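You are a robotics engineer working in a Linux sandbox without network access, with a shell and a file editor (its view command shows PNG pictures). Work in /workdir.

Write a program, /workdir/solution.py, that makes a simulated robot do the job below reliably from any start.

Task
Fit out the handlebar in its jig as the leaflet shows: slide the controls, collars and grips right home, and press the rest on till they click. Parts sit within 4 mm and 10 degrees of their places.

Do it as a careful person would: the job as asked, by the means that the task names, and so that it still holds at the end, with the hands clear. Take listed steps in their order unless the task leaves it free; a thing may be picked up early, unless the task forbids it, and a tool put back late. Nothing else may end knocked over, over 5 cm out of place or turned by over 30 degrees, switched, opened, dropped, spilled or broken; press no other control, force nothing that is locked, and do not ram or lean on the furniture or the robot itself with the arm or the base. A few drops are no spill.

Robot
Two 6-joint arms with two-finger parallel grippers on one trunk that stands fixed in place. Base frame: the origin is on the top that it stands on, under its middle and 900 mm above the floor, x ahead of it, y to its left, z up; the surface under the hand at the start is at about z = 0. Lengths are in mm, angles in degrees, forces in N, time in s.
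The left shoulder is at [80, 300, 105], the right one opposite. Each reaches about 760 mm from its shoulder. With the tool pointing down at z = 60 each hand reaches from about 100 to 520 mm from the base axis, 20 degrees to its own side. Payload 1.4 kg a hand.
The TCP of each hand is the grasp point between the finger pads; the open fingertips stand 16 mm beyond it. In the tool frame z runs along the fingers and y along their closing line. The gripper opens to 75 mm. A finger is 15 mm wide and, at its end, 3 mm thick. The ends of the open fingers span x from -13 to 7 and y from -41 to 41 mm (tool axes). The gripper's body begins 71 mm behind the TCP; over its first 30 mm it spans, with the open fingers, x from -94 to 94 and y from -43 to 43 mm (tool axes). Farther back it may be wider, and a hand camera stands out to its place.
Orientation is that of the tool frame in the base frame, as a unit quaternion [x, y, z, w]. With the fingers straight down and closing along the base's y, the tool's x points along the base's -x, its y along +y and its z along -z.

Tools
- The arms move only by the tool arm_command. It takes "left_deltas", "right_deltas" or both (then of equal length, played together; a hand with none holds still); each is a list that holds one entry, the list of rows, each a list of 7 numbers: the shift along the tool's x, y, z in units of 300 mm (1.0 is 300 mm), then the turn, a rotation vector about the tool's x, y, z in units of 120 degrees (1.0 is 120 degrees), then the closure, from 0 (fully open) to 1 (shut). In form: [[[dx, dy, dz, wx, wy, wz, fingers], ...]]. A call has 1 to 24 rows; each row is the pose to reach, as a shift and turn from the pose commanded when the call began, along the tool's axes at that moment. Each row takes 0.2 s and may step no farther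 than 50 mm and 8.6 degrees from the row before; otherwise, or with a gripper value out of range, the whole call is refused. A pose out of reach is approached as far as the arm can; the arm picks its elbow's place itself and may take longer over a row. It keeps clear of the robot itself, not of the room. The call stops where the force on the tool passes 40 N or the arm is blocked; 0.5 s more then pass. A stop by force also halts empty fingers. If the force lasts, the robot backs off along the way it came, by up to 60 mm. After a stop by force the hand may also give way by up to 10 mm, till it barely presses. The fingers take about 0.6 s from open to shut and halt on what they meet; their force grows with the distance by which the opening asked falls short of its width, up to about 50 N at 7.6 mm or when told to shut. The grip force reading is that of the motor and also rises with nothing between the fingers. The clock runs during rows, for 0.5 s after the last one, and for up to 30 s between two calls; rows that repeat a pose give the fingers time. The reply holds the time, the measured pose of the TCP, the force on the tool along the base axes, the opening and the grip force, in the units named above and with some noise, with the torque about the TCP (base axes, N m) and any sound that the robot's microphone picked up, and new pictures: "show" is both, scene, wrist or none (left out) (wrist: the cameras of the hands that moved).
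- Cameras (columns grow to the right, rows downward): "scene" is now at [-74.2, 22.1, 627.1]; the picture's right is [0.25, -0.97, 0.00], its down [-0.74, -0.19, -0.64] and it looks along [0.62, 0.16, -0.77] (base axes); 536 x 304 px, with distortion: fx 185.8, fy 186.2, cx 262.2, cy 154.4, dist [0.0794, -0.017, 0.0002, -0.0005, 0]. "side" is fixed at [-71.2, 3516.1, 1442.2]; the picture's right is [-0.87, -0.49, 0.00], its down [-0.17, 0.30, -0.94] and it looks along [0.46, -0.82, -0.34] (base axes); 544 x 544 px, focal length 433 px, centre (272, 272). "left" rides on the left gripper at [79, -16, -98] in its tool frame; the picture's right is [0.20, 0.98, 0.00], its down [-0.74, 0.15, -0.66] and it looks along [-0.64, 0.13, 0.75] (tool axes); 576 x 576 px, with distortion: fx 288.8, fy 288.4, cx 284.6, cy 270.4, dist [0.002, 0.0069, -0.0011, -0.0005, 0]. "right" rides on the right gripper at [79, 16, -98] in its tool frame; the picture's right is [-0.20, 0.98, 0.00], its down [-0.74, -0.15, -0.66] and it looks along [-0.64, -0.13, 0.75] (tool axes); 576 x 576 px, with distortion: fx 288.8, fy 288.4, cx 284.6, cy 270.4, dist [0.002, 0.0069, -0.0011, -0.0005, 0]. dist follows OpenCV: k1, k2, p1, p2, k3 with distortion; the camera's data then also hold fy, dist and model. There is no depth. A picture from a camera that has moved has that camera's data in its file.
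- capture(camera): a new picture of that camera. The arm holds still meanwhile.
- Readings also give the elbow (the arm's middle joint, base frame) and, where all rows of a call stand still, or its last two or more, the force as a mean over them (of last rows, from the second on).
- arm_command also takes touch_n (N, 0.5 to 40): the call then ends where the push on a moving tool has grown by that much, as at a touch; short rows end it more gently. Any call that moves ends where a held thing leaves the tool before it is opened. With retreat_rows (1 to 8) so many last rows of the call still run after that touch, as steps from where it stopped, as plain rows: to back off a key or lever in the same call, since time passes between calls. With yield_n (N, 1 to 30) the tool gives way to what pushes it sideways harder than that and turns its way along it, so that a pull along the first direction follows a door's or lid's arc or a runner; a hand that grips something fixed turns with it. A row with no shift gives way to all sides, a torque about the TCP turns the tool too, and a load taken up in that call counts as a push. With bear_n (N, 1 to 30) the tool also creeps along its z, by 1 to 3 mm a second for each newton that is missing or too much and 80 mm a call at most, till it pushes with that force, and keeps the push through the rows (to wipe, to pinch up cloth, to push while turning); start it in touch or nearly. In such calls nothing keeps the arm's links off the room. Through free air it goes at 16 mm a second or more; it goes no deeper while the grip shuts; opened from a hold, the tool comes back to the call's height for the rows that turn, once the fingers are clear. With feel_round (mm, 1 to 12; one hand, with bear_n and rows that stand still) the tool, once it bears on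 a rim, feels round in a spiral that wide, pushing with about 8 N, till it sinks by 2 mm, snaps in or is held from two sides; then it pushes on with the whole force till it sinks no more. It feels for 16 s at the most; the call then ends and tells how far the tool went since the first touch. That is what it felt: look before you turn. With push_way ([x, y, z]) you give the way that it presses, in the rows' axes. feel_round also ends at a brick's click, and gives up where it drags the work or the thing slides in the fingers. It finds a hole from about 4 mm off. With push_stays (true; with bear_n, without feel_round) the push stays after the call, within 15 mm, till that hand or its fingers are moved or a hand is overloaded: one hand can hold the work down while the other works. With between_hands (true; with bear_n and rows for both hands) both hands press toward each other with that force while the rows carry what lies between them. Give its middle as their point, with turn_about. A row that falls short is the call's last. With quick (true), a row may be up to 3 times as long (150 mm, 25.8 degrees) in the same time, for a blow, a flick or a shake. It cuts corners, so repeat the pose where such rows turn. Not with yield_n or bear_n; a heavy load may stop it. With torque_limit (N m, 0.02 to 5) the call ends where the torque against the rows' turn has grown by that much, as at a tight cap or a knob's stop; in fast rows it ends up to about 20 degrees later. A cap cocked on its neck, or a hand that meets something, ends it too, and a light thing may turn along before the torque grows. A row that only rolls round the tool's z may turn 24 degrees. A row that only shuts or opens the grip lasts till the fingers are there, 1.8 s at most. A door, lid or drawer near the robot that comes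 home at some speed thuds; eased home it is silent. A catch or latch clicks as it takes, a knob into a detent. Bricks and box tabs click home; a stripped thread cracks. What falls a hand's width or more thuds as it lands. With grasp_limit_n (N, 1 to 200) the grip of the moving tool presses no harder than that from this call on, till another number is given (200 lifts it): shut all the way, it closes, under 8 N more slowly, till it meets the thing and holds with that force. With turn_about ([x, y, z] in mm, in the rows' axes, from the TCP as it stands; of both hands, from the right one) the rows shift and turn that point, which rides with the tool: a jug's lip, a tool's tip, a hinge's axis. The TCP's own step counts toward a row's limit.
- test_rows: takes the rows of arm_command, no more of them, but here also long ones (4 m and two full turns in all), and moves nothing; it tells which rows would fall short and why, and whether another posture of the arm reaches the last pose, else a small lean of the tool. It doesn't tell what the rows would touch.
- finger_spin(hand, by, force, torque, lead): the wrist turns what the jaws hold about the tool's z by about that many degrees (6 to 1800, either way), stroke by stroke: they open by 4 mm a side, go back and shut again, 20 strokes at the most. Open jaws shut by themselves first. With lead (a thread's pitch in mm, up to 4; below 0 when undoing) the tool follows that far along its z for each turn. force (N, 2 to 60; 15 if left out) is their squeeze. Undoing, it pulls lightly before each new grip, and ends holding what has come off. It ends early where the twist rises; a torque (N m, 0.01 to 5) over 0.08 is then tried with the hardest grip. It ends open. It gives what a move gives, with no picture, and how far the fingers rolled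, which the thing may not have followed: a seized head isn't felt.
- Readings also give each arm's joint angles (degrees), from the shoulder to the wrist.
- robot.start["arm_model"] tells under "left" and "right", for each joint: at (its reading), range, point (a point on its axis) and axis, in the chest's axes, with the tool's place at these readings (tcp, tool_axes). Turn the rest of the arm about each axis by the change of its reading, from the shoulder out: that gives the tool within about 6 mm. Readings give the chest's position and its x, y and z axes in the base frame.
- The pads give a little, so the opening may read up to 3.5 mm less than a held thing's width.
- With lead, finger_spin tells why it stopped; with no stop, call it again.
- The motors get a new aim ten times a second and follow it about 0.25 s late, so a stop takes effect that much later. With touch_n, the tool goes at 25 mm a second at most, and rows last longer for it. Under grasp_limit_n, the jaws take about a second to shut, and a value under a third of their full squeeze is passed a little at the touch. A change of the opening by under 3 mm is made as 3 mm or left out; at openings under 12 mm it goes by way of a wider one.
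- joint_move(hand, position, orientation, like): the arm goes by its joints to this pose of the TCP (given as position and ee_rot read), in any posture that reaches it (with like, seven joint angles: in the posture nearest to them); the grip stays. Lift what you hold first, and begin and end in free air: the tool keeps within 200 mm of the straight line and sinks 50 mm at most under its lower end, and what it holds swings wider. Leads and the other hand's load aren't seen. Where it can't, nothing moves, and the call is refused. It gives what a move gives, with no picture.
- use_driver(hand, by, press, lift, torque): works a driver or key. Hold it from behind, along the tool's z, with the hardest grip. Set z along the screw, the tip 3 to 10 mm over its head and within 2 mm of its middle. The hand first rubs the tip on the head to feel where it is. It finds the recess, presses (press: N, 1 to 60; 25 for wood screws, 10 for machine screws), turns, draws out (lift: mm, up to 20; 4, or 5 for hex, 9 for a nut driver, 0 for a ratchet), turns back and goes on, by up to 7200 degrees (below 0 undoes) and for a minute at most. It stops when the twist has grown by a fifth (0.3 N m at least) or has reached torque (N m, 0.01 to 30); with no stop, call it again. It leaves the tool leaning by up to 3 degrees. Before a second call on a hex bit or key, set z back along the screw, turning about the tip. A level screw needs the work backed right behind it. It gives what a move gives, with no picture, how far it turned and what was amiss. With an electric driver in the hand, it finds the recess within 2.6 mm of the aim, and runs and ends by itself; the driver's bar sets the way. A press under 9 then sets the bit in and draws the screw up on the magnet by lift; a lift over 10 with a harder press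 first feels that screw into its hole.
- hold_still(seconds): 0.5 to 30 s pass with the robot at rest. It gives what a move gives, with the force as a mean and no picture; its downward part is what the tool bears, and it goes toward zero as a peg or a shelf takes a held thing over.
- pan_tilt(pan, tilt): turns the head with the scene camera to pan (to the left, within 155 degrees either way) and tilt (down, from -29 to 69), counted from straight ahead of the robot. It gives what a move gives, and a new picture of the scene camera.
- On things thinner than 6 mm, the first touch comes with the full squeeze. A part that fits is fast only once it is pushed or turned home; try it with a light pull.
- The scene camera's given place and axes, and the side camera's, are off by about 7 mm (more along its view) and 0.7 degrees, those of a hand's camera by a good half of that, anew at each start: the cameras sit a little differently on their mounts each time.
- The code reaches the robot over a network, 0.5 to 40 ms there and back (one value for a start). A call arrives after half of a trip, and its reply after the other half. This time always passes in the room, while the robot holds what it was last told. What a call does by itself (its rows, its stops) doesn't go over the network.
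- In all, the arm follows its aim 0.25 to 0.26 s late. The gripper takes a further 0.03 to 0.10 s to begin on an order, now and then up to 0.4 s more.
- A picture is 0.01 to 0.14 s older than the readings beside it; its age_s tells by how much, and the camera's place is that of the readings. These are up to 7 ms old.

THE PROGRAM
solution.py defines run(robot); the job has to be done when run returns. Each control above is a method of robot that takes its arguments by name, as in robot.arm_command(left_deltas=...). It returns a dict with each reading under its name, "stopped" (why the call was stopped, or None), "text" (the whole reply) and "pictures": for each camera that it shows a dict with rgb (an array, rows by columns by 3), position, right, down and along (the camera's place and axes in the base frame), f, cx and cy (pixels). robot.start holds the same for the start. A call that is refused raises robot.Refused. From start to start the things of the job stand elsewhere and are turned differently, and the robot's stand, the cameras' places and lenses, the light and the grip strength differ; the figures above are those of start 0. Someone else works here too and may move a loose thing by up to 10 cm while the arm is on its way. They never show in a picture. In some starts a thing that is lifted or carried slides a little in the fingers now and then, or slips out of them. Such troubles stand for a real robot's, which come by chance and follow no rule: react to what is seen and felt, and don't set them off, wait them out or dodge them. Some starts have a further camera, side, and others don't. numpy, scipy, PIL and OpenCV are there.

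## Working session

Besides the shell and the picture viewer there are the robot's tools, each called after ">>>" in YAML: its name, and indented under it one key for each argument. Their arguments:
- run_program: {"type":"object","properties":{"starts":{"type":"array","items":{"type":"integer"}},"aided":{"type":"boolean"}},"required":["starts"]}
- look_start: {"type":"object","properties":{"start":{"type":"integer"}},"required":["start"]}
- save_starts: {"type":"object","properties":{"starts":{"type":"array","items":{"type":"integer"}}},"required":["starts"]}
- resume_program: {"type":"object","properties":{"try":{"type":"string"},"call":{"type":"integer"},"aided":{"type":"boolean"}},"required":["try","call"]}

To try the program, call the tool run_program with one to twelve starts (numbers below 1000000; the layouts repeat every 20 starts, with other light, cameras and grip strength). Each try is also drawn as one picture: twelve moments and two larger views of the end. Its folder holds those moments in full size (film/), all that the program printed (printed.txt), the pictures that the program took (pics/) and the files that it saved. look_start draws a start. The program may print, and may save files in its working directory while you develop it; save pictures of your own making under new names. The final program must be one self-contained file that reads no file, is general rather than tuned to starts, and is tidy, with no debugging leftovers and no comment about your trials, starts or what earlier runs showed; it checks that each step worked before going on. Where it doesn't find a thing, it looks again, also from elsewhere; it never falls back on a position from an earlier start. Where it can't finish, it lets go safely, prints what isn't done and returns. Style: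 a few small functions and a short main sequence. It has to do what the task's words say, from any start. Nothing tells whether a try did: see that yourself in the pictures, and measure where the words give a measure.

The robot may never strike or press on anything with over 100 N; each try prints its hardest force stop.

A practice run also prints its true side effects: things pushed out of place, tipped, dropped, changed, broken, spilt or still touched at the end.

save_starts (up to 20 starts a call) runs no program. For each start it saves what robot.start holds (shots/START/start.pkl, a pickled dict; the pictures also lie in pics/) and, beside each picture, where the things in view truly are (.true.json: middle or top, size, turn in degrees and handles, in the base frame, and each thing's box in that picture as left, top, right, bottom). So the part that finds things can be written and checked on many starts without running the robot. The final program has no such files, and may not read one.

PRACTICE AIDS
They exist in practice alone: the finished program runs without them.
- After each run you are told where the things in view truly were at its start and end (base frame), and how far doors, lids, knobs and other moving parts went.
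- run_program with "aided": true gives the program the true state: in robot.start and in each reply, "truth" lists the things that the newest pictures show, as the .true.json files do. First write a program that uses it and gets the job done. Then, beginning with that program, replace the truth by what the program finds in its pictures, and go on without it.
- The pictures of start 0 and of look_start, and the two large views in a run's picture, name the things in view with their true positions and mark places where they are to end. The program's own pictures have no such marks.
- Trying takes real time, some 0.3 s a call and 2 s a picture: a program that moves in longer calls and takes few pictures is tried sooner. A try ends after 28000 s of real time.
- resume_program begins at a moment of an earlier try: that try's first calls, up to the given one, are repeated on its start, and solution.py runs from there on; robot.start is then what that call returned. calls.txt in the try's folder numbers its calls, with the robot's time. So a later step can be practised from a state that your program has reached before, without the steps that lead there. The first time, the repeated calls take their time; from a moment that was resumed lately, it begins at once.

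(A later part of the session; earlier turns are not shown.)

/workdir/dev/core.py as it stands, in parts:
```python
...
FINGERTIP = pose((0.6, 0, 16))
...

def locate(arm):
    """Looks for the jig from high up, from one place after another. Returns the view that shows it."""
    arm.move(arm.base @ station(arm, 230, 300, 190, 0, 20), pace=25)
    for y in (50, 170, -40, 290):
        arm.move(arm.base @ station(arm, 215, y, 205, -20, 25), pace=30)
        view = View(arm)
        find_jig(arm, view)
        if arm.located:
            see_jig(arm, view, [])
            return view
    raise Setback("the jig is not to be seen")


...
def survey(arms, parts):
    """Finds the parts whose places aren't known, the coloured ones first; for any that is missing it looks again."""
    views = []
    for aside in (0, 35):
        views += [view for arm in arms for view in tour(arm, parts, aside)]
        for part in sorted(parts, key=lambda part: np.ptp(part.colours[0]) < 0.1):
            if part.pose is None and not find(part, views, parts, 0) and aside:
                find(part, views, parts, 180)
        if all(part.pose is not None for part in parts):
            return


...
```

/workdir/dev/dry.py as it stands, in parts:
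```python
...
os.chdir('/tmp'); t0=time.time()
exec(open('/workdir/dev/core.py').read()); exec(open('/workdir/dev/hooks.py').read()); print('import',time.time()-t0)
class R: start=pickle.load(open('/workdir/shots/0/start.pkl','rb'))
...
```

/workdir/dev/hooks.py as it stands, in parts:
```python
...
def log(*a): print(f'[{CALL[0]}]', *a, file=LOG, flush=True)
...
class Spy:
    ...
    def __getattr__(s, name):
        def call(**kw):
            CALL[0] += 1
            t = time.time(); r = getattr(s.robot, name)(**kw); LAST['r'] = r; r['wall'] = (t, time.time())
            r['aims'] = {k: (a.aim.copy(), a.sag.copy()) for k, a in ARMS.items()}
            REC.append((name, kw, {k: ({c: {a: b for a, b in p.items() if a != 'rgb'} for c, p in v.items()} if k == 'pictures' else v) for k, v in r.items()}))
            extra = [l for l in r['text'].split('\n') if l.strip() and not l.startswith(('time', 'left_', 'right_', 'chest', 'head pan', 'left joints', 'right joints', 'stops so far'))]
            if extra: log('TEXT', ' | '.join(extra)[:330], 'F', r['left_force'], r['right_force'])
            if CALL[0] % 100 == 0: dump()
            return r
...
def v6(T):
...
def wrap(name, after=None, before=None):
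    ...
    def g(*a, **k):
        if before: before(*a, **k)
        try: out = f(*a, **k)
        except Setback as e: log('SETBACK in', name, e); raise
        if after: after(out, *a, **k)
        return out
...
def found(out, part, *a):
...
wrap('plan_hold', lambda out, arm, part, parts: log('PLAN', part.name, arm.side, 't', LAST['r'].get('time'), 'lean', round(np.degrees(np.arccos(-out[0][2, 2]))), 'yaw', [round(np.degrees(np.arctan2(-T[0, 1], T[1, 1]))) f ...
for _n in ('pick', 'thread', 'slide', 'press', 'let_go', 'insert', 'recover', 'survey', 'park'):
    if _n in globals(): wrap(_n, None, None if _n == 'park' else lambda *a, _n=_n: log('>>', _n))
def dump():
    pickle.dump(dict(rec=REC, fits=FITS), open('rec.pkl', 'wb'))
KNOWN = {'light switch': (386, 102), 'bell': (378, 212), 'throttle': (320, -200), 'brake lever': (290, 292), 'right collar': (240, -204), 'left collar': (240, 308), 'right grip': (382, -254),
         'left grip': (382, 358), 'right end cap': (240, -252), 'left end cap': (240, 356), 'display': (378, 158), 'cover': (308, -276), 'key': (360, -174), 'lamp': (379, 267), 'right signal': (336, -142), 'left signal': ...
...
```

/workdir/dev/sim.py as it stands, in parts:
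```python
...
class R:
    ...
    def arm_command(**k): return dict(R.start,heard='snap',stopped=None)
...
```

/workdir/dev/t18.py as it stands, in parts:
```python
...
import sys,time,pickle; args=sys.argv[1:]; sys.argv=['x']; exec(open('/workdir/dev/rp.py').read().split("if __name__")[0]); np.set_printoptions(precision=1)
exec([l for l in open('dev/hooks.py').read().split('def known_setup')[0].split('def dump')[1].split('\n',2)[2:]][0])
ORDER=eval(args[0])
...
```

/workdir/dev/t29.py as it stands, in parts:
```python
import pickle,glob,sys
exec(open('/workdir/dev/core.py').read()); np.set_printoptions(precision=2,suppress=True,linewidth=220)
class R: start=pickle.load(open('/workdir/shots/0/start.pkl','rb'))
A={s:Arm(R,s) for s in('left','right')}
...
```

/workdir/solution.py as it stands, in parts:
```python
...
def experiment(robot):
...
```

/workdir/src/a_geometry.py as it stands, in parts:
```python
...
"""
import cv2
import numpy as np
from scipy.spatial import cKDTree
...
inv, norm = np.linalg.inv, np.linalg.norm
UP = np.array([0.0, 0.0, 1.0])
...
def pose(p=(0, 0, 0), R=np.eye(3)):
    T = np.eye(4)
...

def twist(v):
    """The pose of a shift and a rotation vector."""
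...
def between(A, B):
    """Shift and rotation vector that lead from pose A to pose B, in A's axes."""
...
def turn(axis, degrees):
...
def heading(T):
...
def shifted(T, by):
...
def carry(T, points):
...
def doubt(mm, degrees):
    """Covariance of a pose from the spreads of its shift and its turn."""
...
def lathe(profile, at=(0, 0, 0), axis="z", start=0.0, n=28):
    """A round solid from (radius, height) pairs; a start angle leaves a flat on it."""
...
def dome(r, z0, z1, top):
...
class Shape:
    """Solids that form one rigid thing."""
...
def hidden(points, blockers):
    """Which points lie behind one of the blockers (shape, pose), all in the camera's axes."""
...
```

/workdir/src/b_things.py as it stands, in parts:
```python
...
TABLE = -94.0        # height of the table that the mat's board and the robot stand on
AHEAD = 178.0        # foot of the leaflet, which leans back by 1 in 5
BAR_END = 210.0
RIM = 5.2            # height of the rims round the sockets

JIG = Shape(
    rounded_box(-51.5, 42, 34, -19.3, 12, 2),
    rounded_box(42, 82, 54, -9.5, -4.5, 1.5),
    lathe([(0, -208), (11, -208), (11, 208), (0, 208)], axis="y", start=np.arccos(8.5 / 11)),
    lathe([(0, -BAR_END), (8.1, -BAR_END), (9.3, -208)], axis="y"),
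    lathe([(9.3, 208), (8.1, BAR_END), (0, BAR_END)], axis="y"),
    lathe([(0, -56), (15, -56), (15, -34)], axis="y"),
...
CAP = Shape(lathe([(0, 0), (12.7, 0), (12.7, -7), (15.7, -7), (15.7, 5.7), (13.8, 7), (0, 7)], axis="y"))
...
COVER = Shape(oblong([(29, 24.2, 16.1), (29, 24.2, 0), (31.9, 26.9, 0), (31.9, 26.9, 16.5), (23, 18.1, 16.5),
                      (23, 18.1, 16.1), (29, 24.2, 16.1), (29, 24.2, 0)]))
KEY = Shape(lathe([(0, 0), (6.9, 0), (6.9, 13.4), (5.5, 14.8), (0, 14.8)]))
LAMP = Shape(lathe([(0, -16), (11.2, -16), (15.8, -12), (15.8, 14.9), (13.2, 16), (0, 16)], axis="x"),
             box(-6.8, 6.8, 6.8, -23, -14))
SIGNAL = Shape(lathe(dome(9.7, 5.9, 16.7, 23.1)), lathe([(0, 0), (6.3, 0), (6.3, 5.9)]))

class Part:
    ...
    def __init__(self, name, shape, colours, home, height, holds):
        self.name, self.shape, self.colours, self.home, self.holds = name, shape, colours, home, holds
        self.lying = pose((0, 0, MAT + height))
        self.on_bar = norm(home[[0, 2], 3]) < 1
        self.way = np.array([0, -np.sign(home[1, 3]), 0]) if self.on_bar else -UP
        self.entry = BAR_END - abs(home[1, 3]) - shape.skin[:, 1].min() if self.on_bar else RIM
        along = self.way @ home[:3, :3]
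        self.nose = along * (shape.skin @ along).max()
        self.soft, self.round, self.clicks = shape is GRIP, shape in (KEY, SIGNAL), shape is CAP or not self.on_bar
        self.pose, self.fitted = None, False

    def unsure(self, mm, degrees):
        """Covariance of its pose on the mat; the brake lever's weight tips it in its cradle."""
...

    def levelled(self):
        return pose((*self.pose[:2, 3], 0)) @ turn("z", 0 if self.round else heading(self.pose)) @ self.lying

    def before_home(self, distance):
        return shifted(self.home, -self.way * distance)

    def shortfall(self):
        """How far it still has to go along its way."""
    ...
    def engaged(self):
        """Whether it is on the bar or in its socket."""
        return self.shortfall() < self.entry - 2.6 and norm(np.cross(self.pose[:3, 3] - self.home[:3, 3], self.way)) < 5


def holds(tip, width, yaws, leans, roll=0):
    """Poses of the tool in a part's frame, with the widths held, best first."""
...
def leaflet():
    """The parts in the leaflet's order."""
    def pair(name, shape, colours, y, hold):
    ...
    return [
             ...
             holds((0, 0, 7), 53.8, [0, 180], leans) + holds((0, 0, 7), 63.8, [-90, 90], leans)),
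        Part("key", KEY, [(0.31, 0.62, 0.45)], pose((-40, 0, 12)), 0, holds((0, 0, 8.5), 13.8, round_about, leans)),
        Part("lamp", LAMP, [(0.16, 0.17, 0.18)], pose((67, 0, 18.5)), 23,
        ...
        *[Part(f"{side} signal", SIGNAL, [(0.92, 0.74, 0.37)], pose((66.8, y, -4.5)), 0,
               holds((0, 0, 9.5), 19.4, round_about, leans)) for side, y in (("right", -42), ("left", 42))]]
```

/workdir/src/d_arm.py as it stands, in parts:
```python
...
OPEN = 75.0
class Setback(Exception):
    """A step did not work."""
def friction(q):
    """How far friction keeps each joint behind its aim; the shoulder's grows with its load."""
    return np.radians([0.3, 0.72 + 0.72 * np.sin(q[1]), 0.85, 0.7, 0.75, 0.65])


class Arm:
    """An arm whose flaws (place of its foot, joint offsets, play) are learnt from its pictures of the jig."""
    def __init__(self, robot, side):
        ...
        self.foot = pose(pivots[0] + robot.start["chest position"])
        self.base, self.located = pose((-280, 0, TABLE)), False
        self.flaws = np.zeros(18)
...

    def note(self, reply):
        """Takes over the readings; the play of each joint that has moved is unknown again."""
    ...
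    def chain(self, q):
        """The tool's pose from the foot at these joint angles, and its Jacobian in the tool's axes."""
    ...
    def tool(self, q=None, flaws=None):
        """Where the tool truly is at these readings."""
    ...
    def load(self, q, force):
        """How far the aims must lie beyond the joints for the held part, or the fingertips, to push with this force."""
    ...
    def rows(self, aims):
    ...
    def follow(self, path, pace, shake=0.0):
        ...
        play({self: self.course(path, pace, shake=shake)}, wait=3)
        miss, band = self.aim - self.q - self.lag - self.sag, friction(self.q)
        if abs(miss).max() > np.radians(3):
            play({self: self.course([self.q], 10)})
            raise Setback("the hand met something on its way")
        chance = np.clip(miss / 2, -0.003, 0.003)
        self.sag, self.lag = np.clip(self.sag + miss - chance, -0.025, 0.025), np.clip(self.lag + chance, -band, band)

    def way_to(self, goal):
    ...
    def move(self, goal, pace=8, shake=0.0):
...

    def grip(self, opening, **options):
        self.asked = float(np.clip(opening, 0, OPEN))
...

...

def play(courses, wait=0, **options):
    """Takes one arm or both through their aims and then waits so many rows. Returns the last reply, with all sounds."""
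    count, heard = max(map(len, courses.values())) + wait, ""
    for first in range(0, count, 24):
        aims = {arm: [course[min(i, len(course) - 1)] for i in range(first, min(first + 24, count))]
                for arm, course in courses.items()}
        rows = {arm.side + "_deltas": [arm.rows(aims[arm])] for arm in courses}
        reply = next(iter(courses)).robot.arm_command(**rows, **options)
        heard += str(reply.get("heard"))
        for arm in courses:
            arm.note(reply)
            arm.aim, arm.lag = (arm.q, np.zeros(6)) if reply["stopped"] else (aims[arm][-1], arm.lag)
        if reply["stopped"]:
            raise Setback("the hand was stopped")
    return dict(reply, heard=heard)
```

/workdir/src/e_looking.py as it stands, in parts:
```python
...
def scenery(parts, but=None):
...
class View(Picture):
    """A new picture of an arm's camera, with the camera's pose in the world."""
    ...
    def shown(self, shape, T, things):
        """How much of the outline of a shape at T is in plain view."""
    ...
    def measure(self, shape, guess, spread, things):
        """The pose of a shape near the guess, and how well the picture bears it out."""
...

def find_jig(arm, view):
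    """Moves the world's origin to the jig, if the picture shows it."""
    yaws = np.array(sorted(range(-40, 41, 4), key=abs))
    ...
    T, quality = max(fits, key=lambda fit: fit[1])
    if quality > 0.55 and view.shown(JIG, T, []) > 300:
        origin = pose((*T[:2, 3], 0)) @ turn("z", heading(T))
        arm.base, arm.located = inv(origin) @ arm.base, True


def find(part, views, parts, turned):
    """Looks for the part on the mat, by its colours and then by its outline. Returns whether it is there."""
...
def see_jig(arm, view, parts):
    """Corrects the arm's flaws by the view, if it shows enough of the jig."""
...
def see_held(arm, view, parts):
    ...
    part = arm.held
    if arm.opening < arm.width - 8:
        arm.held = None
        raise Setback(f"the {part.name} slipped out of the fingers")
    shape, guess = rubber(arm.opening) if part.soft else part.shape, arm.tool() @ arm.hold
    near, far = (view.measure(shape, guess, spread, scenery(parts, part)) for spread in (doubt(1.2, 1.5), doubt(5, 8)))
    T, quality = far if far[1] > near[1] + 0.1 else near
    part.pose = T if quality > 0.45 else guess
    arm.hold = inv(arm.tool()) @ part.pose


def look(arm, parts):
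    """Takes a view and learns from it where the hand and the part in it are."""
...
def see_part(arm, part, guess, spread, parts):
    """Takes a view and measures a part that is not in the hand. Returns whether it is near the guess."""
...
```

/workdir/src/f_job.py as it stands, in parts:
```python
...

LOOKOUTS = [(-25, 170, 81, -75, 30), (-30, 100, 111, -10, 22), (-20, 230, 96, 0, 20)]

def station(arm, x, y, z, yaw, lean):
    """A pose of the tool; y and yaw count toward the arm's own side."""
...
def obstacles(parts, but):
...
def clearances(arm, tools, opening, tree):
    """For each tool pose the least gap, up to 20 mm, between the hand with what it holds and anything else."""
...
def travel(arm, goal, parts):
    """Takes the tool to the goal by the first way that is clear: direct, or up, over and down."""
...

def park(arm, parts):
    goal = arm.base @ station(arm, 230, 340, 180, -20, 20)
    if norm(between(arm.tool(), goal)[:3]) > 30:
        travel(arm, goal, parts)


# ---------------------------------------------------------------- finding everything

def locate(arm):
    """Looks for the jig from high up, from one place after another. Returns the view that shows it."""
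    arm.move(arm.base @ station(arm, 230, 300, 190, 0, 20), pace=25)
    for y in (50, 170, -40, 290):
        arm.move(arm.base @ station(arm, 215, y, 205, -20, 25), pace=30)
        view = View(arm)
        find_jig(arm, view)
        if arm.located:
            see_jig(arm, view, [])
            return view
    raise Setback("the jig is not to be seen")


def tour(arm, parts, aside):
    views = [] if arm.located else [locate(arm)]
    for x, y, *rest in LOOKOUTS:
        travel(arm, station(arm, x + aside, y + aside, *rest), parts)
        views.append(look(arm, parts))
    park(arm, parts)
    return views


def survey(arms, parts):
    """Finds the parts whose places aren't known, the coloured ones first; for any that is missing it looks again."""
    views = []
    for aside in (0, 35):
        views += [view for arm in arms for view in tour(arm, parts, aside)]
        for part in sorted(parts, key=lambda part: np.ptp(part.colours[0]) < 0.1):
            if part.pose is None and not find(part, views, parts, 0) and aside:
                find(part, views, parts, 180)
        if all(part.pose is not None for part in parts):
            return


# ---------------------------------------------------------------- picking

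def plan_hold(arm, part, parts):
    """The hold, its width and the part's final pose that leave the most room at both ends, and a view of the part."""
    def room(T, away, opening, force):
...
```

```bash
cd /workdir; cp -r src dev/src_v2; python - <<'EOF'
import re
def sub(path, old, new):
    s=open(path).read(); assert s.count(old)==1,(path,old,s.count(old)); open(path,'w').write(s.replace(old,new))
b='src/b_things.py'
sub(b,"KEY = Shape(lathe([(0, 0), (6.9, 0), (6.9, 13.4), (5.5, 14.8), (0, 14.8)]))","KEY = Shape(lathe([(0, 0), (6.8, 0), (6.8, 13.2), (5.4, 14.6), (0, 14.6)]))")
sub(b,"SIGNAL = Shape(lathe(dome(9.7, 5.9, 16.7, 23.1)), lathe([(0, 0), (6.3, 0), (6.3, 5.9)]))","SIGNAL = Shape(lathe(dome(9.5, 5.8, 16.3, 22.6)), lathe([(0, 0), (6.2, 0), (6.2, 5.8)]))")
sub(b,"self.entry = BAR_END - abs(home[1, 3]) - shape.skin[:, 1].min() if self.on_bar else RIM","self.entry = TUBE_END - abs(home[1, 3]) - shape.skin[:, 1].min() if self.on_bar else RIM")
sub(b,"BAR_END = 210.0\nRIM = 5.2            # height of the rims round the sockets","TUBE_END = 208.0     # end of the bar's tube, out of which a tapered plug stands\nBAR_END = 210.0\nRIM = 5.2            # height of the rims round the sockets")
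sub(b,"""    lathe([(0, -208), (11, -208), (11, 208), (0, 208)], axis="y", start=np.arccos(8.5 / 11)),
    lathe([(0, -BAR_END), (8.1, -BAR_END), (9.3, -208)], axis="y"),
    lathe([(9.3, 208), (8.1, BAR_END), (0, BAR_END)], axis="y"),""","""    lathe([(0, -TUBE_END), (11, -TUBE_END), (11, TUBE_END), (0, TUBE_END)], axis="y", start=np.arccos(8.5 / 11)),
    lathe([(0, -BAR_END), (8.1, -BAR_END), (9.3, -TUBE_END)], axis="y"),
    lathe([(9.3, TUBE_END), (8.1, BAR_END), (0, BAR_END)], axis="y"),""")
sub(b,"        self.pose, self.fitted = None, False\n","        self.pose, self.taken_at, self.heard, self.fitted = None, None, 0, False\n")
sub(b,"""    def levelled(self):
        return pose(""","""    def levelled(self):
        \"\"\"Its pose with the scatter of the measurement taken out: true on the jig, or upright on the mat.\"\"\"
        if self.engaged():
            return self.before_home(self.shortfall())
        return pose(""")
sub(b,"""        return self.shortfall() < self.entry - 2.6 and norm(np.cross(self.pose[:3, 3] - self.home[:3, 3], self.way)) < 5
""","""        return self.shortfall() < self.entry - 2 and norm(np.cross(self.pose[:3, 3] - self.home[:3, 3], self.way)) < 5

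    def seated(self):
        return norm(self.pose[:3, 3] - self.home[:3, 3]) < 4
""")
sub(b,"holds((0, 0, 9.5), 19.4, round_about, leans))","holds((0, 0, 10), 19.2, round_about, leans))")
sub(b,"holds((0, 0, 8.5), 13.8, round_about, leans))","holds((0, 0, 8.5), 13.6, round_about, leans))")

d='src/d_arm.py'
sub(d,"self.base, self.located = pose((-280, 0, TABLE)), False","self.base = pose((-280, 0, TABLE))")
sub(d,"return np.radians([0.3, 0.72 + 0.72 * np.sin(q[1]), 0.85, 0.7, 0.75, 0.65])","return np.radians([0.35, 0.85 + 0.75 * np.sin(q[1]), 0.9, 0.75, 0.78, 0.75])")
sub(d,"""        miss, band = self.aim - self.q - self.lag - self.sag, friction(self.q)
        if abs(miss).max() > np.radians(3):
            play({self: self.course([self.q], 10)})
            raise Setback("the hand met something on its way")
        chance = np.clip(miss / 2, -0.003, 0.003)
        self.sag, self.lag = np.clip(self.sag + miss - chance, -0.025, 0.025), np.clip(self.lag + chance, -band, band)
""","""        miss, band = self.aim - self.q - self.sag, friction(self.q) * (0.1 if shake else 1.3)
        self.lag = np.clip(miss, -band, band)
        if abs(miss - self.lag).max() > np.radians(3):
            raise Setback("the hand met something on its way")
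        self.sag = np.clip(self.sag + np.clip(0.7 * (miss - self.lag), -0.005, 0.005), -0.015, 0.015)
""")
sub(d,"""    def grip(self, opening, **options):""","""    def stand(self):
        \"\"\"Sets the aims on the joints as they stand, since a stop leaves them at a pose that isn't told.\"\"\"
        self.aim, self.lag, T = self.q, np.zeros(6), self.read
        with suppress(self.robot.Refused):
            self.note(self.robot.joint_move(hand=self.side, position=T[:3, 3].tolist(),
                                            orientation=Rotation.from_matrix(T[:3, :3]).as_quat().tolist()))

    def grip(self, opening, **options):""")
s=open(d).read(); s=s[:s.index("def play(")]+'''def play(courses, wait=0, **options):
    """Takes one arm or both through their aims and then waits so many rows. Clicks are put down to the held parts."""
    count, robot = max(map(len, courses.values())) + wait, next(iter(courses)).robot
    for first in range(0, count, 24):
        aims = {arm: [course[min(i, len(course) - 1)] for i in range(first, min(first + 24, count))]
                for arm, course in courses.items()}
        try:
            reply = robot.arm_command(**{arm.side + "_deltas": [arm.rows(aims[arm])] for arm in courses}, **options)
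        except robot.Refused as refusal:
            raise Setback(f"a move was refused ({refusal})")
        sounds = str(reply.get("heard"))
        for arm in courses:
            arm.note(reply)
            arm.aim = aims[arm][-1]
            if arm.held:
                arm.held.heard += (sounds.count("snap") - sounds.count("pop")) / len(courses)
        if reply["stopped"]:
            for arm in courses:
                arm.stand()
            raise Setback("the hand was stopped")
    return reply
'''
open(d,'w').write(s)
sub('src/a_geometry.py','import cv2\n','from contextlib import suppress\n\nimport cv2\n')

e='src/e_looking.py'
sub(e,'''    """Moves the world's origin to the jig, if the picture shows it."""''','''    """Moves the world's origin to the jig, and returns whether the picture shows it."""''')
sub(e,"""    if quality > 0.55 and view.shown(JIG, T, []) > 300:
        origin = pose((*T[:2, 3], 0)) @ turn("z", heading(T))
        arm.base, arm.located = inv(origin) @ arm.base, True
""","""    if quality < 0.55 or view.shown(JIG, T, []) < 300:
        return False
    arm.base = inv(pose((*T[:2, 3], 0)) @ turn("z", heading(T))) @ arm.base
    return True
""")
sub(e,"""    if arm.opening < arm.width - 8:
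        arm.held = None
        raise""","""    if arm.opening < arm.width - 8:
        arm.held, part.pose = None, part.pose if part.engaged() else None
        raise""")
sub(e,"""    near, far = (view.measure(shape, guess, spread, scenery(parts, part)) for spread in (doubt(1.2, 1.5), doubt(5, 8)))
    T, quality = far if far[1] > near[1] + 0.1 else near
""","""    near, far = (view.measure(shape, guess, spread, scenery(parts, part))
                 for spread in (doubt(1.2, 0.4 if part.round else 1.5), doubt(5, 8)))
    T, quality = far if far[1] > near[1] + 0.2 else near
""")
EOF
python - <<'EOF'
s=open('/workdir/src/f_job.py').read()
head=s[:s.index("# ---------------------------------------------------------------- finding everything")]
head=head.replace('''def park(arm, parts):
    goal = arm.base @ station(arm, 230, 340, 180, -20, 20)
    if norm(between(arm.tool(), goal)[:3]) > 30:
        travel(arm, goal, parts)
''','''def withdraw(arm):
    arm.move(shifted(arm.tool(), UP * 25 - arm.tool()[:3, 2] * 15))


def park(arms, parts):
    for arm in arms:
        goal = arm.base @ station(arm, 230, 340, 180, -20, 20)
        if not arm.held and norm(between(arm.tool(), goal)[:3]) > 30:
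            travel(arm, goal, parts)
''')
open('/workdir/src/f_job.py','w').write(head+'''# ---------------------------------------------------------------- finding everything

def locate(arm, parts):
    """Looks for the jig from high up, from one place after another. Returns the view that shows it."""
    arm.move(arm.base @ station(arm, 230, 300, 190, 0, 20), pace=25)
    for y in (50, 170, -40, 290):
        arm.move(arm.base @ station(arm, 215, y, 205, -20, 25), pace=30)
        view = View(arm)
        if find_jig(arm, view, [part for part in parts if part.fitted]):
            see_jig(arm, view, parts)
            return view
    raise Setback("the jig is not to be seen")


def tour(arm, parts, aside=0):
    views = []
    for x, y, *rest in LOOKOUTS:
        travel(arm, station(arm, x + aside, y + aside, *rest), parts)
        views.append(look(arm, parts))
    park([arm], parts)
    return views


def survey(arms, parts):
    """Finds the parts whose places aren't known, the coloured ones first; for any that is missing it looks again."""
    views = []
    for aside in (0, 35):
        for arm in arms:
            views += ([] if aside else [locate(arm, parts)]) + tour(arm, parts, aside)
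        for part in sorted(parts, key=lambda part: np.ptp(part.colours[0]) < 0.1):
            if part.pose is None and not find(part, views, parts, 0) and aside:
                find(part, views, parts, 180)
        if all(part.pose is not None for part in parts):
            return


# ---------------------------------------------------------------- picking

def plan_hold(arm, part, parts):
    """The hold, its width and the part's final pose that leave the most room at both ends, and a view of the part."""
    def room(T, away, opening, force):
        leeway = min(arm.leeway(T, force), arm.leeway(shifted(T, away))) - 2
        return min(leeway, clearances(arm, [T, shifted(T, away)], min(opening, OPEN), tree).min()) if leeway > 0 else 0

    def in_view(T):
        eye = inv(T @ arm.mount)
        blockers = [(shape, eye @ at) for shape, at in scenery(parts, part)]
        return 1 - hidden(carry(eye @ part.pose, part.shape.skin[::5]), blockers).mean()
    tree, plans, part.pose = obstacles(parts, part), [], part.levelled()
    for rank, (hold, width) in enumerate(part.holds):
        first = min(room(part.pose @ hold, UP * HOVER, width + 16, np.zeros(3)), 7)
        first *= in_view(shifted(part.pose @ hold, UP * HOVER)) * (0.2 + in_view(part.pose @ hold))
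        for spin in range(0, 360, 30) if part.round and first > 0 else [0]:
            home = part.home @ turn("z", spin)
            second = min(room(home @ hold, -part.way * (part.entry + 15), width + 8, part.way * 30 * part.clicks), 5)
            if first > 0 and second > 0:
                plans.append((np.log(first * second) - rank / len(part.holds) / 2 - (spin > 0), hold, width, home))
    if not plans:
        raise Setback(f"there is no room to take the {part.name}")
    return max(plans, key=lambda plan: plan[0])[1:]


def reach_for(arm, part, hold, parts):
    """Brings the open fingers round the part. They come down only once they are seen to be right above it."""
    travel(arm, shifted(part.pose @ hold, UP * HOVER), parts)
    for _ in range(3):
        if not see_part(arm, part, part.levelled(), part.unsure(7, 10), parts):
            part.pose = part.pose if part.engaged() else None
            raise Setback(f"the {part.name} is not where it was")
        above = shifted(part.pose @ hold, UP * HOVER)
        off = norm(between(arm.tool(), above)[:3])
        if off > 2.5:
            arm.move(above, pace=6)
        if off < 10:
            break
    for attempt in range(3):
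        arm.move(part.pose @ hold, pace=6, shake=1.3 * (attempt > 1))
        see_part(arm, part, part.levelled(), part.unsure(2.5, 3), parts)
        if norm(between(arm.tool(), part.pose @ hold)[:3]) < 2:
            break


def pick(arm, part, parts):
    hold, arm.width, part.home = plan_hold(arm, part, parts)
    arm.asked = min(arm.width + 16, OPEN)
    reach_for(arm, part, hold, parts)
    arm.grip(0, grasp_limit_n=7 if part.soft else 200)
    if abs(arm.opening - arm.width + 1.5) > 4:
        raise Setback(f"the fingers missed the {part.name}")
    arm.held, arm.hold = part, inv(arm.tool()) @ part.pose
    arm.hold[1, 3] = inv(hold)[1, 3]
    if not part.engaged():
        part.taken_at = part.pose
        arm.move(shifted(arm.tool(), UP * HOVER))
    look(arm, parts)


# ---------------------------------------------------------------- fitting

def align(arm, target, parts):
    """Brings the held part to the target in free air, by eye."""
    part = arm.held
    for attempt in range(4):
        arm.move(target @ inv(arm.hold), pace=6, shake=1.5 * (attempt > 0))
        look(arm, parts)
        miss = carry(part.pose, part.nose) - carry(target, part.nose)
        if norm(np.cross(miss, part.way)) < 1 and norm(between(part.pose, target)[3:]) < 0.035:
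            return


def pushing(arm, target, force, pace, shake=0.0):
    """The course that takes the held part toward the target, pushing with this force."""
    return {arm: arm.course(arm.way_to(target @ inv(arm.hold)), pace, force, shake)}


def thread(arm, part, parts, attempt):
    """Puts the held part over the bar's end; later attempts aim a little to each side."""
    aside = [(0, 0, 0), (0, 0, 0), (0, 0, 1.5), (0, 0, -1.5), (1.5, 0, 0), (-1.5, 0, 0)][attempt]
    align(arm, shifted(part.before_home(part.entry + 7), aside), parts)
    play(pushing(arm, shifted(part.before_home(max(part.entry - 4, 1)), aside), 2 * part.way, 6, shake=1.6), wait=2)


def insert(arm, part, parts, attempt):
    """Dips a corner of the held part past the socket's rim, draws it against the rim's wall and sets the part level."""
    def dipped(corner):
        slope, nose = np.minimum(1.5 / foot, 0.1) * corner, carry(part.home, part.nose)
        return pose(nose + UP * (RIM - 1.5)) @ twist((0, 0, 0, -slope[1], slope[0], 0)) @ pose(-nose) @ part.home

    def room(corner):
        T = shifted(dipped(corner), UP * 6) @ inv(arm.hold)
        return min(arm.leeway(T) - 3, clearances(arm, [T], arm.opening, tree)[0])
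    foot, tree = part.shape.skin[part.shape.skin[:, 2] < part.nose[2] + 0.1, :2].max(0), obstacles(parts, part)
    corner = sorted([(1, 1), (1, -1), (-1, 1), (-1, -1)], key=room, reverse=True)[attempt % 4]
    T, wall = dipped(corner), np.r_[corner, 0] * (-1 if part.shape is COVER else 1)
    align(arm, shifted(T, UP * 11 - 2 * wall), parts)
    play(pushing(arm, shifted(T, -2 * wall), -UP, 3), wait=1)
    play(pushing(arm, shifted(T, wall), 2.2 * wall - 2 * UP, 4, shake=1.5))
    play(pushing(arm, part.before_home(1.2), wall - 4 * UP, 3, shake=1.6), wait=1)


def engage(arm, part, parts):
    """Gets the held part on the bar or into its socket."""
    travel(arm, part.before_home(part.entry + 20) @ inv(arm.hold), parts)
    look(arm, parts)
    for attempt in range(6):
        (thread if part.on_bar else insert)(arm, part, parts, attempt)
        look(arm, parts)
        if part.engaged():
            return
    raise Setback(f"the {part.name} does not go on")


def slide(arm, part, parts):
    """Slides the held part along the bar till it is home, pushing harder where it sticks."""
    force = 2
    while force < 13:
        left = part.shortfall()
        goal = max(left - (14 if left > part.entry - 10 else 48), 0)
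        force = force if goal else max(force, 5)
        play(pushing(arm, part.before_home(goal), force * part.way, 8, shake=1.5 * (force > 2)), wait=2)
        look(arm, parts)
        if not goal and part.shortfall() < 1.8:
            return
        if not goal or part.shortfall() > (left + goal) / 2:
            force += 2.5
    if not part.seated():
        raise Setback(f"the {part.name} sticks on the bar")


def clicked(step):
    return sum(part.heard for part in step) >= sum(part.clicks for part in step)


def press(arms, step):
    """Presses the held parts harder and harder till they click. Two hands take turns, one backing the other."""
    for force, backing in ((11, 5), (16, 10), (21, 15), (25, 19), (36, 24), (42, 24)):
        for leader in arms:
            if not clicked(step):
                forces = {arm: (force if arm is leader else backing) * arm.held.way for arm in arms}
                with suppress(Setback):
                    play({arm: arm.course([arm.q], 5 if force < 30 else 20, forces[arm]) for arm in arms}, wait=2)


def ease(arms):
    """Takes the strain off the arms but for a light push, so that they stay put when the fingers open."""
    play({arm: pushing(arm, arm.held.home, 2 * arm.held.way, 12)[arm] for arm in arms}, wait=2)


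def let_go(arm, parts):
    """Opens the fingers, draws back, and looks whether the part sits in its place."""
    arm.grip(arm.width + 8)
    part, arm.held = arm.held, None
    withdraw(arm)
    part.fitted = see_part(arm, part, part.home, doubt(2, 4), parts) and part.seated()


def fit(arms, step, parts):
    """Fits the parts of a step, one for each of these arms, going on from wherever they are."""
    for arm, part in zip(arms, step):
        if not arm.held:
            pick(arm, part, parts)
        if not part.engaged():
            engage(arm, part, parts)
    if part.clicks:
        press(arms, step)
    else:
        slide(arm, part, parts)
    ease(arms)
    if part.on_bar and not clicked(step):
        raise Setback("the end caps have not clicked")
    for arm in arms:
        let_go(arm, parts)
    if not clicked(step) or not all(part.fitted for part in step):
        part.fitted = False
        raise Setback(f"the {part.name} is not home")
''')
open('/workdir/src/g_main.py','w').write('''

# ---------------------------------------------------------------- the job

def hand_for(part, arms):
    """The arm that holds the part, else the one at its end of the bar, else the one on whose side it lies."""
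    side = -part.way[1] if part.on_bar else carry(inv(arms[0].base), part.pose[:3, 3])[1]
    return max(arms, key=lambda arm: (arm.held is part, arm.outward * side))


def recover(arm, parts):
    """Frees the hand after a setback. It keeps hold of a part, and stays where that part is already on."""
    play({arm: arm.course([arm.q], 15)}, wait=1)
    if arm.held:
        with suppress(Setback):
            look(arm, parts)
    if not arm.held:
        arm.grip(max(arm.asked, arm.width + 10))
    if not (arm.held and arm.held.engaged()):
        withdraw(arm)


def persist(arms, step, parts):
    """Does one step, and after a setback goes on from how things stand. Returns whether it is done."""
    team = []
    for _ in range(6):
        try:
            for arm in team:
                recover(arm, parts)
            if any(part.pose is None for part in step):
                park(arms, parts)
                survey([arm for arm in arms if not arm.held], parts)
            if any(part.pose is None for part in step):
                print(f"The {step[0].name} is not to be found.")
                return False
            team = [hand_for(part, arms) for part in step]
            park([arm for arm in arms if arm not in team], parts)
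            fit(team, step, parts)
            return True
        except Setback as setback:
            print(f"Setback: {setback}.")
    return False


def put_away(arm, parts):
    """Frees the hand of a part that could not be fitted: it stays on the jig, or goes back to where it lay."""
    recover(arm, parts)
    if arm.held and not arm.held.engaged():
        travel(arm, shifted(arm.held.taken_at, UP * HOVER) @ inv(arm.hold), parts)
        align(arm, shifted(arm.held.taken_at, UP * 15), parts)
        arm.move(arm.held.taken_at @ inv(arm.hold), pace=4)
    if arm.held:
        arm.grip(arm.width + 8)
        arm.held = None
        withdraw(arm)


def inspect(arms, parts):
    """Looks once more whether each fitted part still sits in its place."""
    views = [view for arm in arms for view in tour(arm, parts)]
    for part in filter(lambda part: part.fitted, parts):
        things = scenery(parts, part)
        view = max(views, key=lambda view: view.shown(part.shape, part.home, things))
        part.pose, quality = view.measure(part.shape, part.home, doubt(2, 4), things)
        part.fitted = quality > 0.4 and part.seated()


def run(robot):
    arms, parts = [Arm(robot, side) for side in ("right", "left")], leaflet()
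    try:
        survey(arms, parts)
        if not all(persist(arms, step, parts) for step in steps(parts)):
            for arm in arms:
                put_away(arm, parts)
        park(arms, parts)
        inspect(arms, parts)
    except Setback as setback:
        print(f"Giving up: {setback}.")
    missing = [part.name for part in parts if not part.fitted]
    print("Not fitted: " + ", ".join(missing) if missing else "All parts are fitted.")
''')
def sub(path, old, new):
    s=open(path).read(); assert s.count(old)==1,(path,old,s.count(old)); open(path,'w').write(s.replace(old,new))
sub('/workdir/src/f_job.py',"LOOKOUTS = [","HOVER = 32           # height over its hold from which the hand comes down on a part\nLOOKOUTS = [")
open('/workdir/src/b_things.py','a').write('''

def steps(parts):
    """The parts one by one, but the end caps together: pressed against each other, they don't push the jig along."""
    caps = [part for part in parts if part.shape is CAP]
    return [caps if part in caps else [part] for part in parts if part is not caps[1]]
''')
e='/workdir/src/e_looking.py'
sub(e,"def find_jig(arm, view):","def find_jig(arm, view, fitted):")
EOF
grep -n "def find_jig" -A12 src/e_looking.py
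```

```text
62:def find_jig(arm, view, fitted):
63-    """Moves the world's origin to the jig, and returns whether the picture shows it."""
64-    yaws = np.array(sorted(range(-40, 41, 4), key=abs))
65-    fits = [view.measure(JIG, T, doubt(10, 3), []) for _, T in spot([view], JIG_COLOURS, 301, np.eye(4), yaws, [], 4)]
66-    T, quality = max(fits, key=lambda fit: fit[1])
67-    if quality < 0.55 or view.shown(JIG, T, []) < 300:
68-        return False
69-    arm.base = inv(pose((*T[:2, 3], 0)) @ turn("z", heading(T))) @ arm.base
70-    return True
71-
72-
73-def find(part, views, parts, turned):
74-    """Looks for the part on the mat, by its colours and then by its outline. Returns whether it is there."""
```

```bash
cd /workdir; python - <<'EOF'
def sub(path, old, new):
    s=open(path).read(); assert s.count(old)==1,(path,old,s.count(old)); open(path,'w').write(s.replace(old,new))
e='src/e_looking.py'; f='src/f_job.py'
sub(e,"def find_jig(arm, view, fitted):","def find_jig(arm, view):")
sub(e,'''    """Moves the world's origin to the jig, and returns whether the picture shows it."""''','''    """Moves the world's origin to the jig, if the picture shows it."""''')
sub(e,"""    if quality < 0.55 or view.shown(JIG, T, []) < 300:
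        return False
    arm.base = inv(pose((*T[:2, 3], 0)) @ turn("z", heading(T))) @ arm.base
    return True
""","""    if quality > 0.55 and view.shown(JIG, T, []) > 300:
        origin = pose((*T[:2, 3], 0)) @ turn("z", heading(T))
        arm.base, arm.located = inv(origin) @ arm.base, True
""")
sub('src/d_arm.py',"self.base = pose((-280, 0, TABLE))","self.base, self.located = pose((-280, 0, TABLE)), False")
sub(f,"def locate(arm, parts):","def locate(arm):")
sub(f,"""        if find_jig(arm, view, [part for part in parts if part.fitted]):
            see_jig(arm, view, parts)
""","""        find_jig(arm, view)
        if arm.located:
            see_jig(arm, view, [])
""")
sub(f,"""def tour(arm, parts, aside=0):
    views = []
""","""def tour(arm, parts, aside=0):
    views = [] if arm.located else [locate(arm)]
""")
sub(f,"""        for arm in arms:
            views += ([] if aside else [locate(arm, parts)]) + tour(arm, parts, aside)
""","""        views += [view for arm in arms for view in tour(arm, parts, aside)]
""")
h='dev/hooks.py'
sub(h,"for _n in ('pick', 'thread', 'slide', 'press', 'let_go', 'insert', 'recover', 'survey', 'park'):","for _n in ('pick', 'thread', 'slide', 'press', 'let_go', 'insert', 'recover', 'survey', 'park', 'inspect', 'put_away'):")
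sub(h,"def dump():","""def inspected(out, arms, parts):
    for p in parts:
        if p.pose is not None: log('FINAL', p.name, p.fitted, p.heard, np.r_[p.pose[:3, 3] - p.home[:3, 3], v6(pose(R=p.pose[:3, :3] @ p.home[:3, :3].T))[3:]])
wrap('inspect', inspected)
_print = print
def print(*a): log('PRINT', *a); _print(*a)
def dump():""")
sub(h,"extra = [l for l in r['text'].split('\\n') if l.strip() and not l.startswith(('time', 'left_', 'right_', 'chest', 'head pan', 'left joints', 'right joints', 'stops so far'))]\n            if extra: log('TEXT', ' | '.join(extra)[:330], 'F', r['left_force'], r['right_force'])",
"extra = [l for l in r['text'].split('\\n') if l.strip() and not l.startswith(('time', 'left_', 'right_', 'chest', 'head pan', 'left joints', 'right joints', 'stops so far'))]\n            if extra or name != 'arm_command': log('TEXT', name[:5], ' | '.join(extra)[:130], 'F', r['left_force'], r['right_force'])")
EOF
echo "def experiment(robot): main(robot)" > dev/full.py
cat > mk.sh <<'EOF'
#!/bin/bash
cd /workdir; cat src/[a-g]_*.py > dev/core.py
if [ -n "$1" ]; then cat dev/core.py dev/hooks.py dev/$1.py > solution.py; else cat src/*.py > solution.py; fi
python -m py_compile solution.py
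EOF
cat > dev/sim.py <<'EOF'
# offline kinematic stand-in: perfect arm, no pictures; checks planning only.  usage: sim.py exp [start]
import pickle,time,sys,os
os.chdir('/tmp')
exec(open('/workdir/dev/core.py').read())
class R:
    start=pickle.load(open('/workdir/shots/%s/start.pkl'%(sys.argv[2] if len(sys.argv)>2 else 0),'rb')); Refused=Exception
_course=Arm.course; ROWS=[0]; N=[0]
def course(s,path,pace,force=np.zeros(3),shake=0):
    c=_course(s,path,pace,force,shake); s.next=np.array(path[-1]); P=[s.chain(a)[0] for a in [s.aim,*c]]; ROWS[0]+=len(c)+5; N[0]+=1+len(c)//22
    st=np.array([between(A,B) for A,B in zip(P,P[1:])]); assert norm(st[:,:3],axis=1).max()<50 and norm(st[:,3:],axis=1).max()<0.15,st
    m=np.degrees(np.minimum(c-s.limits[:,0],s.limits[:,1]-c).min(0))
    if m.min()<0.1: print('   AT LIMIT',m,force)
    if norm(force)==36 and VERB: print('   36N load deg',np.degrees(s.load(s.next,force)),'margin',m)
    if np.ndim(pace) and VERB: print('   travel',s.side,len(c),'rows top',max(s.tool(q)[2,3] for q in path).round(),'to',s.tool(s.next)[:3,3],round(s.leeway(s.tool(s.next))))
    s.f=norm(force); return c
Arm.course=course; VERB='-v' in sys.argv
def play(courses,wait=0,**o):
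    for a,c in courses.items():
        a.aim=c[-1]; a.q=getattr(a,'next',a.q); a.opening=a.asked or a.width-1.5
        if a.held and getattr(a,'f',0)>=30: a.held.heard=1
class View:
    def __init__(s,arm): ROWS[0]+=4; N[0]+=1
    def measure(s,shape,guess,*a): return guess,1
    def shown(s,*a): return 1
def see_jig(*a): pass
def find_jig(arm,view): arm.base=pose((-250,-70,TABLE)); arm.located=True
def find(p,*a): p.pose=pose(np.r_[np.subtract(KNOWN[p.name],(250,70)),0],p.home[:3,:3])@p.lying; return True
exec(open('/workdir/dev/hooks.py').read()); exec(open(f'/workdir/dev/{sys.argv[1]}.py').read())
def log(*a):
    if a[0] in('PLAN','SETBACK in'): _print('t%.0f n%d'%(ROWS[0]*0.2,N[0]),*a)
t0=time.time(); experiment(R); print('sim s',ROWS[0]*0.2,'calls',N[0],'cpu',time.time()-t0)
EOF
./mk.sh full; export OMP_NUM_THREADS=1 OPENBLAS_NUM_THREADS=1; python dev/sim.py full 0
```

```text
t37 n20 PLAN light switch right t None lean 20 yaw [90, 90] 39.8
t85 n45 PLAN bell left t None lean 15 yaw [-90, -90] 37.2
t129 n70 PLAN throttle right t None lean 38 yaw [90, 90] 51.4
t173 n94 PLAN brake lever left t None lean 34 yaw [-90, -90] 58.2
t217 n118 PLAN right collar right t None lean 20 yaw [90, 90] 31.4
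t259 n142 PLAN left collar left t None lean 30 yaw [-90, -90] 31.4
t300 n166 PLAN right grip right t None lean 20 yaw [90, 90] 32.6
t341 n188 PLAN left grip left t None lean 20 yaw [-90, -90] 32.6
t378 n209 PLAN right end cap right t None lean 30 yaw [90, 90] 31.4
t398 n221 PLAN left end cap left t None lean 10 yaw [-90, -90] 31.4
t473 n260 PLAN display left t None lean 20 yaw [-90, -90] 49.6
t519 n283 PLAN cover right t None lean 20 yaw [0, 0] 53.8
t563 n305 PLAN key right t None lean 30 yaw [30, 30] 13.6
t613 n328 PLAN lamp left t None lean 10 yaw [-90, -90] 32
t659 n352 PLAN right signal right t None lean 20 yaw [30, 30] 19.2
t703 n375 PLAN left signal right t None lean 20 yaw [90, 90] 19.2
All parts are fitted.
sim s 778.6 calls 412 cpu 22.00908899307251
```

```bash
cd /workdir; cat > dev/t30.py <<'EOF'
import pickle,glob,sys
exec(open('/workdir/dev/core.py').read()); np.set_printoptions(precision=1,suppress=True,linewidth=220)
class R: start=pickle.load(open('/workdir/shots/0/start.pkl','rb'))
P=leaflet(); a=Arm(R,'right'); a.base=pose((-250,-70,TABLE))
K={'key':(360,-174),'right signal':(336,-142),'left signal':(388,-142)}
for name in K:
    part=[p for p in P if p.name==name][0]
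    for p in P: p.pose=p.home if P.index(p)<P.index(part) else (pose(np.r_[np.subtract(K[p.name],(250,70)),0])@p.lying if p.name in K else None)
    tree=obstacles(P,part); print(name)
    for lean in (0,10,20,30):
        row=[]
        for yaw in range(-60,121,30):
            h,w=holds(carry(part.holds[0][0],FINGERTIP[:3,3]),part.holds[0][1],[yaw],[lean])[0]; T=part.home@h
            row.append('%4d: L%3.0f/%3.0f c%4.1f/%4.1f'%(yaw,min(a.leeway(part.pose@h),a.leeway(shifted(part.pose@h,UP*32))),min(a.leeway(T,-30*UP),a.leeway(shifted(T,UP*20))),clearances(a,[T],w,tree)[0],clearances(a,[T],w+8,tree)[0]))
        print(lean,' '.join(row))
EOF
python dev/t30.py
```

```text
key
0  -60: L 24/ -4 c 1.1/ 0.6  -30: L 22/ -0 c 1.2/ 0.8    0: L 21/ -2 c 1.1/ 0.9   30: L 21/ -5 c 0.9/ 1.1   60: L 22/ -6 c 1.1/ 0.8   90: L 23/ -5 c 3.2/ 0.5  120: L 24/ -4 c 1.8/ 0.9
10  -60: L 25/ -9 c 0.7/ 0.8  -30: L 29/ -2 c 1.7/ 0.9    0: L 32/  1 c 3.7/ 3.7   30: L 33/  5 c 1.6/ 0.9   60: L 31/  7 c 2.1/ 0.6   90: L 27/  7 c 3.1/ 0.7  120: L 22/  4 c 1.4/ 0.3
20  -60: L 25/-16 c 2.0/ 0.7  -30: L 36/ -4 c 2.6/ 0.9    0: L 44/  7 c 4.0/ 5.2   30: L 45/ 17 c 3.3/ 1.7   60: L 41/ 20 c 2.3/ 1.1   90: L 31/ 19 c 3.1/ 0.6  120: L 17/ 13 c 1.2/ 0.5
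30  -60: L 23/-22 c 2.3/ 1.0  -30: L 42/ -7 c 3.1/ 1.7    0: L 46/ 11 c 3.2/ 4.3   30: L 44/ 23 c 3.1/ 2.6   60: L 49/ 28 c 2.8/ 0.9   90: L 34/ 26 c 2.4/ 0.6  120: L 10/ 18 c 0.7/ 0.8
right signal
0  -60: L 24/  2 c 6.2/ 7.5  -30: L 23/ -1 c 6.1/ 7.3    0: L 22/ -3 c 6.2/ 7.5   30: L 21/ -5 c 2.0/ 0.7   60: L 22/ -5 c 0.9/ 0.6   90: L 23/ -4 c 2.7/ 3.0  120: L 24/ -2 c 0.6/ 0.8
10  -60: L 23/ -3 c 6.8/ 8.1  -30: L 28/  0 c 6.4/ 5.7    0: L 32/  5 c 6.5/ 7.2   30: L 33/  8 c 5.6/ 2.8   60: L 32/  8 c 4.5/ 3.1   90: L 28/  6 c 6.5/ 8.1  120: L 23/  2 c 5.3/ 3.5
20  -60: L 22/ -7 c 6.4/ 5.7  -30: L 33/  1 c 6.3/ 3.4    0: L 42/ 15 c 6.3/ 6.9   30: L 45/ 21 c 6.2/ 5.1   60: L 42/ 22 c 6.3/ 7.0   90: L 33/ 19 c 6.3/ 8.1  120: L 22/  8 c 6.2/ 7.7
30  -60: L 17/-12 c 2.8/ 1.2  -30: L 38/  1 c 3.3/ 0.4    0: L 46/ 21 c 5.4/ 7.0   30: L 43/ 29 c 5.3/ 5.0   60: L 46/ 31 c 5.3/ 7.3   90: L 38/ 25 c 5.4/ 7.3  120: L 17/ 13 c 5.3/ 7.3
left signal
0  -60: L 21/ -8 c 0.5/ 0.7  -30: L 18/-10 c 3.1/ 0.7    0: L 17/-13 c 6.2/ 7.4   30: L 16/-16 c 6.2/ 7.2   60: L 17/-18 c 6.1/ 7.6   90: L 19/-16 c 6.2/ 7.7  120: L 21/-13 c 6.2/ 7.5
10  -60: L 21/-14 c 5.2/ 3.5  -30: L 26/-11 c 6.6/ 3.5    0: L 29/ -8 c 6.5/ 7.3   30: L 30/-50 c 6.8/ 5.5   60: L 29/-45 c 6.4/ 8.1   90: L 25/-52 c 6.5/ 8.1  120: L 20/ -9 c 6.4/ 8.1
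20  -60: L 21/-20 c 6.2/ 7.7  -30: L 33/-11 c 6.4/ 5.6    0: L 42/ -3 c 6.3/ 7.0   30: L 44/  9 c 6.4/ 3.4   60: L 40/ 12 c 6.3/ 5.7   90: L 30/  8 c 6.3/ 7.1  120: L 17/ -4 c 6.2/ 5.7
30  -60: L 19/-25 c 5.3/ 7.3  -30: L 40/-11 c 5.3/ 5.0    0: L 54/  8 c 5.4/ 7.0   30: L 53/ 21 c 3.5/ 0.8   60: L 51/ 25 c 3.2/ 1.6   90: L 34/ 20 c 5.4/ 6.2  120: L 13/  5 c 2.8/ 1.3
```

```bash
cd /workdir; cat >> dev/t30.py <<'EOF'
part=[p for p in P if p.name=='key'][0]
for p in P: p.pose=p.home if P.index(p)<P.index(part) else (pose(np.r_[np.subtract(K[p.name],(250,70)),0])@p.lying if p.name in K else None)
tree=obstacles(P,part)
def in_view(T):
    eye = inv(T @ a.mount); blockers = [(shape, eye @ at) for shape, at in scenery(P, part)]
    return 1 - hidden(carry(eye @ part.pose, part.shape.skin[::5]), blockers).mean()
for lean in (20,30):
  for yaw in (-30,0,30):
    h,w=holds((0,0,8.5),13.6,[yaw],[lean])[0]; T=part.pose@h
    print(lean,yaw,clearances(a,[T],w+16,tree),in_view(T),in_view(shifted(T,UP*32)))
EOF
python dev/t30.py | tail -6
```

```text
20 -30 [0.2] 1.0 1.0
20 0 [0.3] 1.0 1.0
20 30 [8.1] 1.0 1.0
30 -30 [0.3] 0.9722222222222222 1.0
30 0 [0.7] 1.0 1.0
30 30 [7.4] 1.0 1.0
```

```bash
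cd /workdir; sed -i 's/holds((0, 0, 8.5), 13.6, round_about, leans))/holds((0, 0, 9.5), 13.6, round_about, [20, 10]))/' src/b_things.py; sed -i 's/(part.entry + 15), width + 8,/(part.entry + 15), width + 6,/; s/arm.grip(arm.width + 8)/arm.grip(arm.width + 7)/' src/f_job.py src/g_main.py; ./mk.sh full; export OMP_NUM_THREADS=1 OPENBLAS_NUM_THREADS=1; python dev/sim.py full 5 | tail -9
```

```text
t398 n221 PLAN left end cap left t None lean 10 yaw [-90, -90] 31.4
t473 n260 PLAN display left t None lean 20 yaw [-90, -90] 49.6
t519 n283 PLAN cover right t None lean 20 yaw [0, 0] 53.8
t563 n306 PLAN key right t None lean 20 yaw [30, 30] 13.6
t613 n330 PLAN lamp left t None lean 10 yaw [-90, -90] 32
t659 n354 PLAN right signal right t None lean 20 yaw [30, 30] 19.2
t703 n377 PLAN left signal right t None lean 20 yaw [90, 90] 19.2
All parts are fitted.
sim s 779.0 calls 414 cpu 20.267453908920288
```

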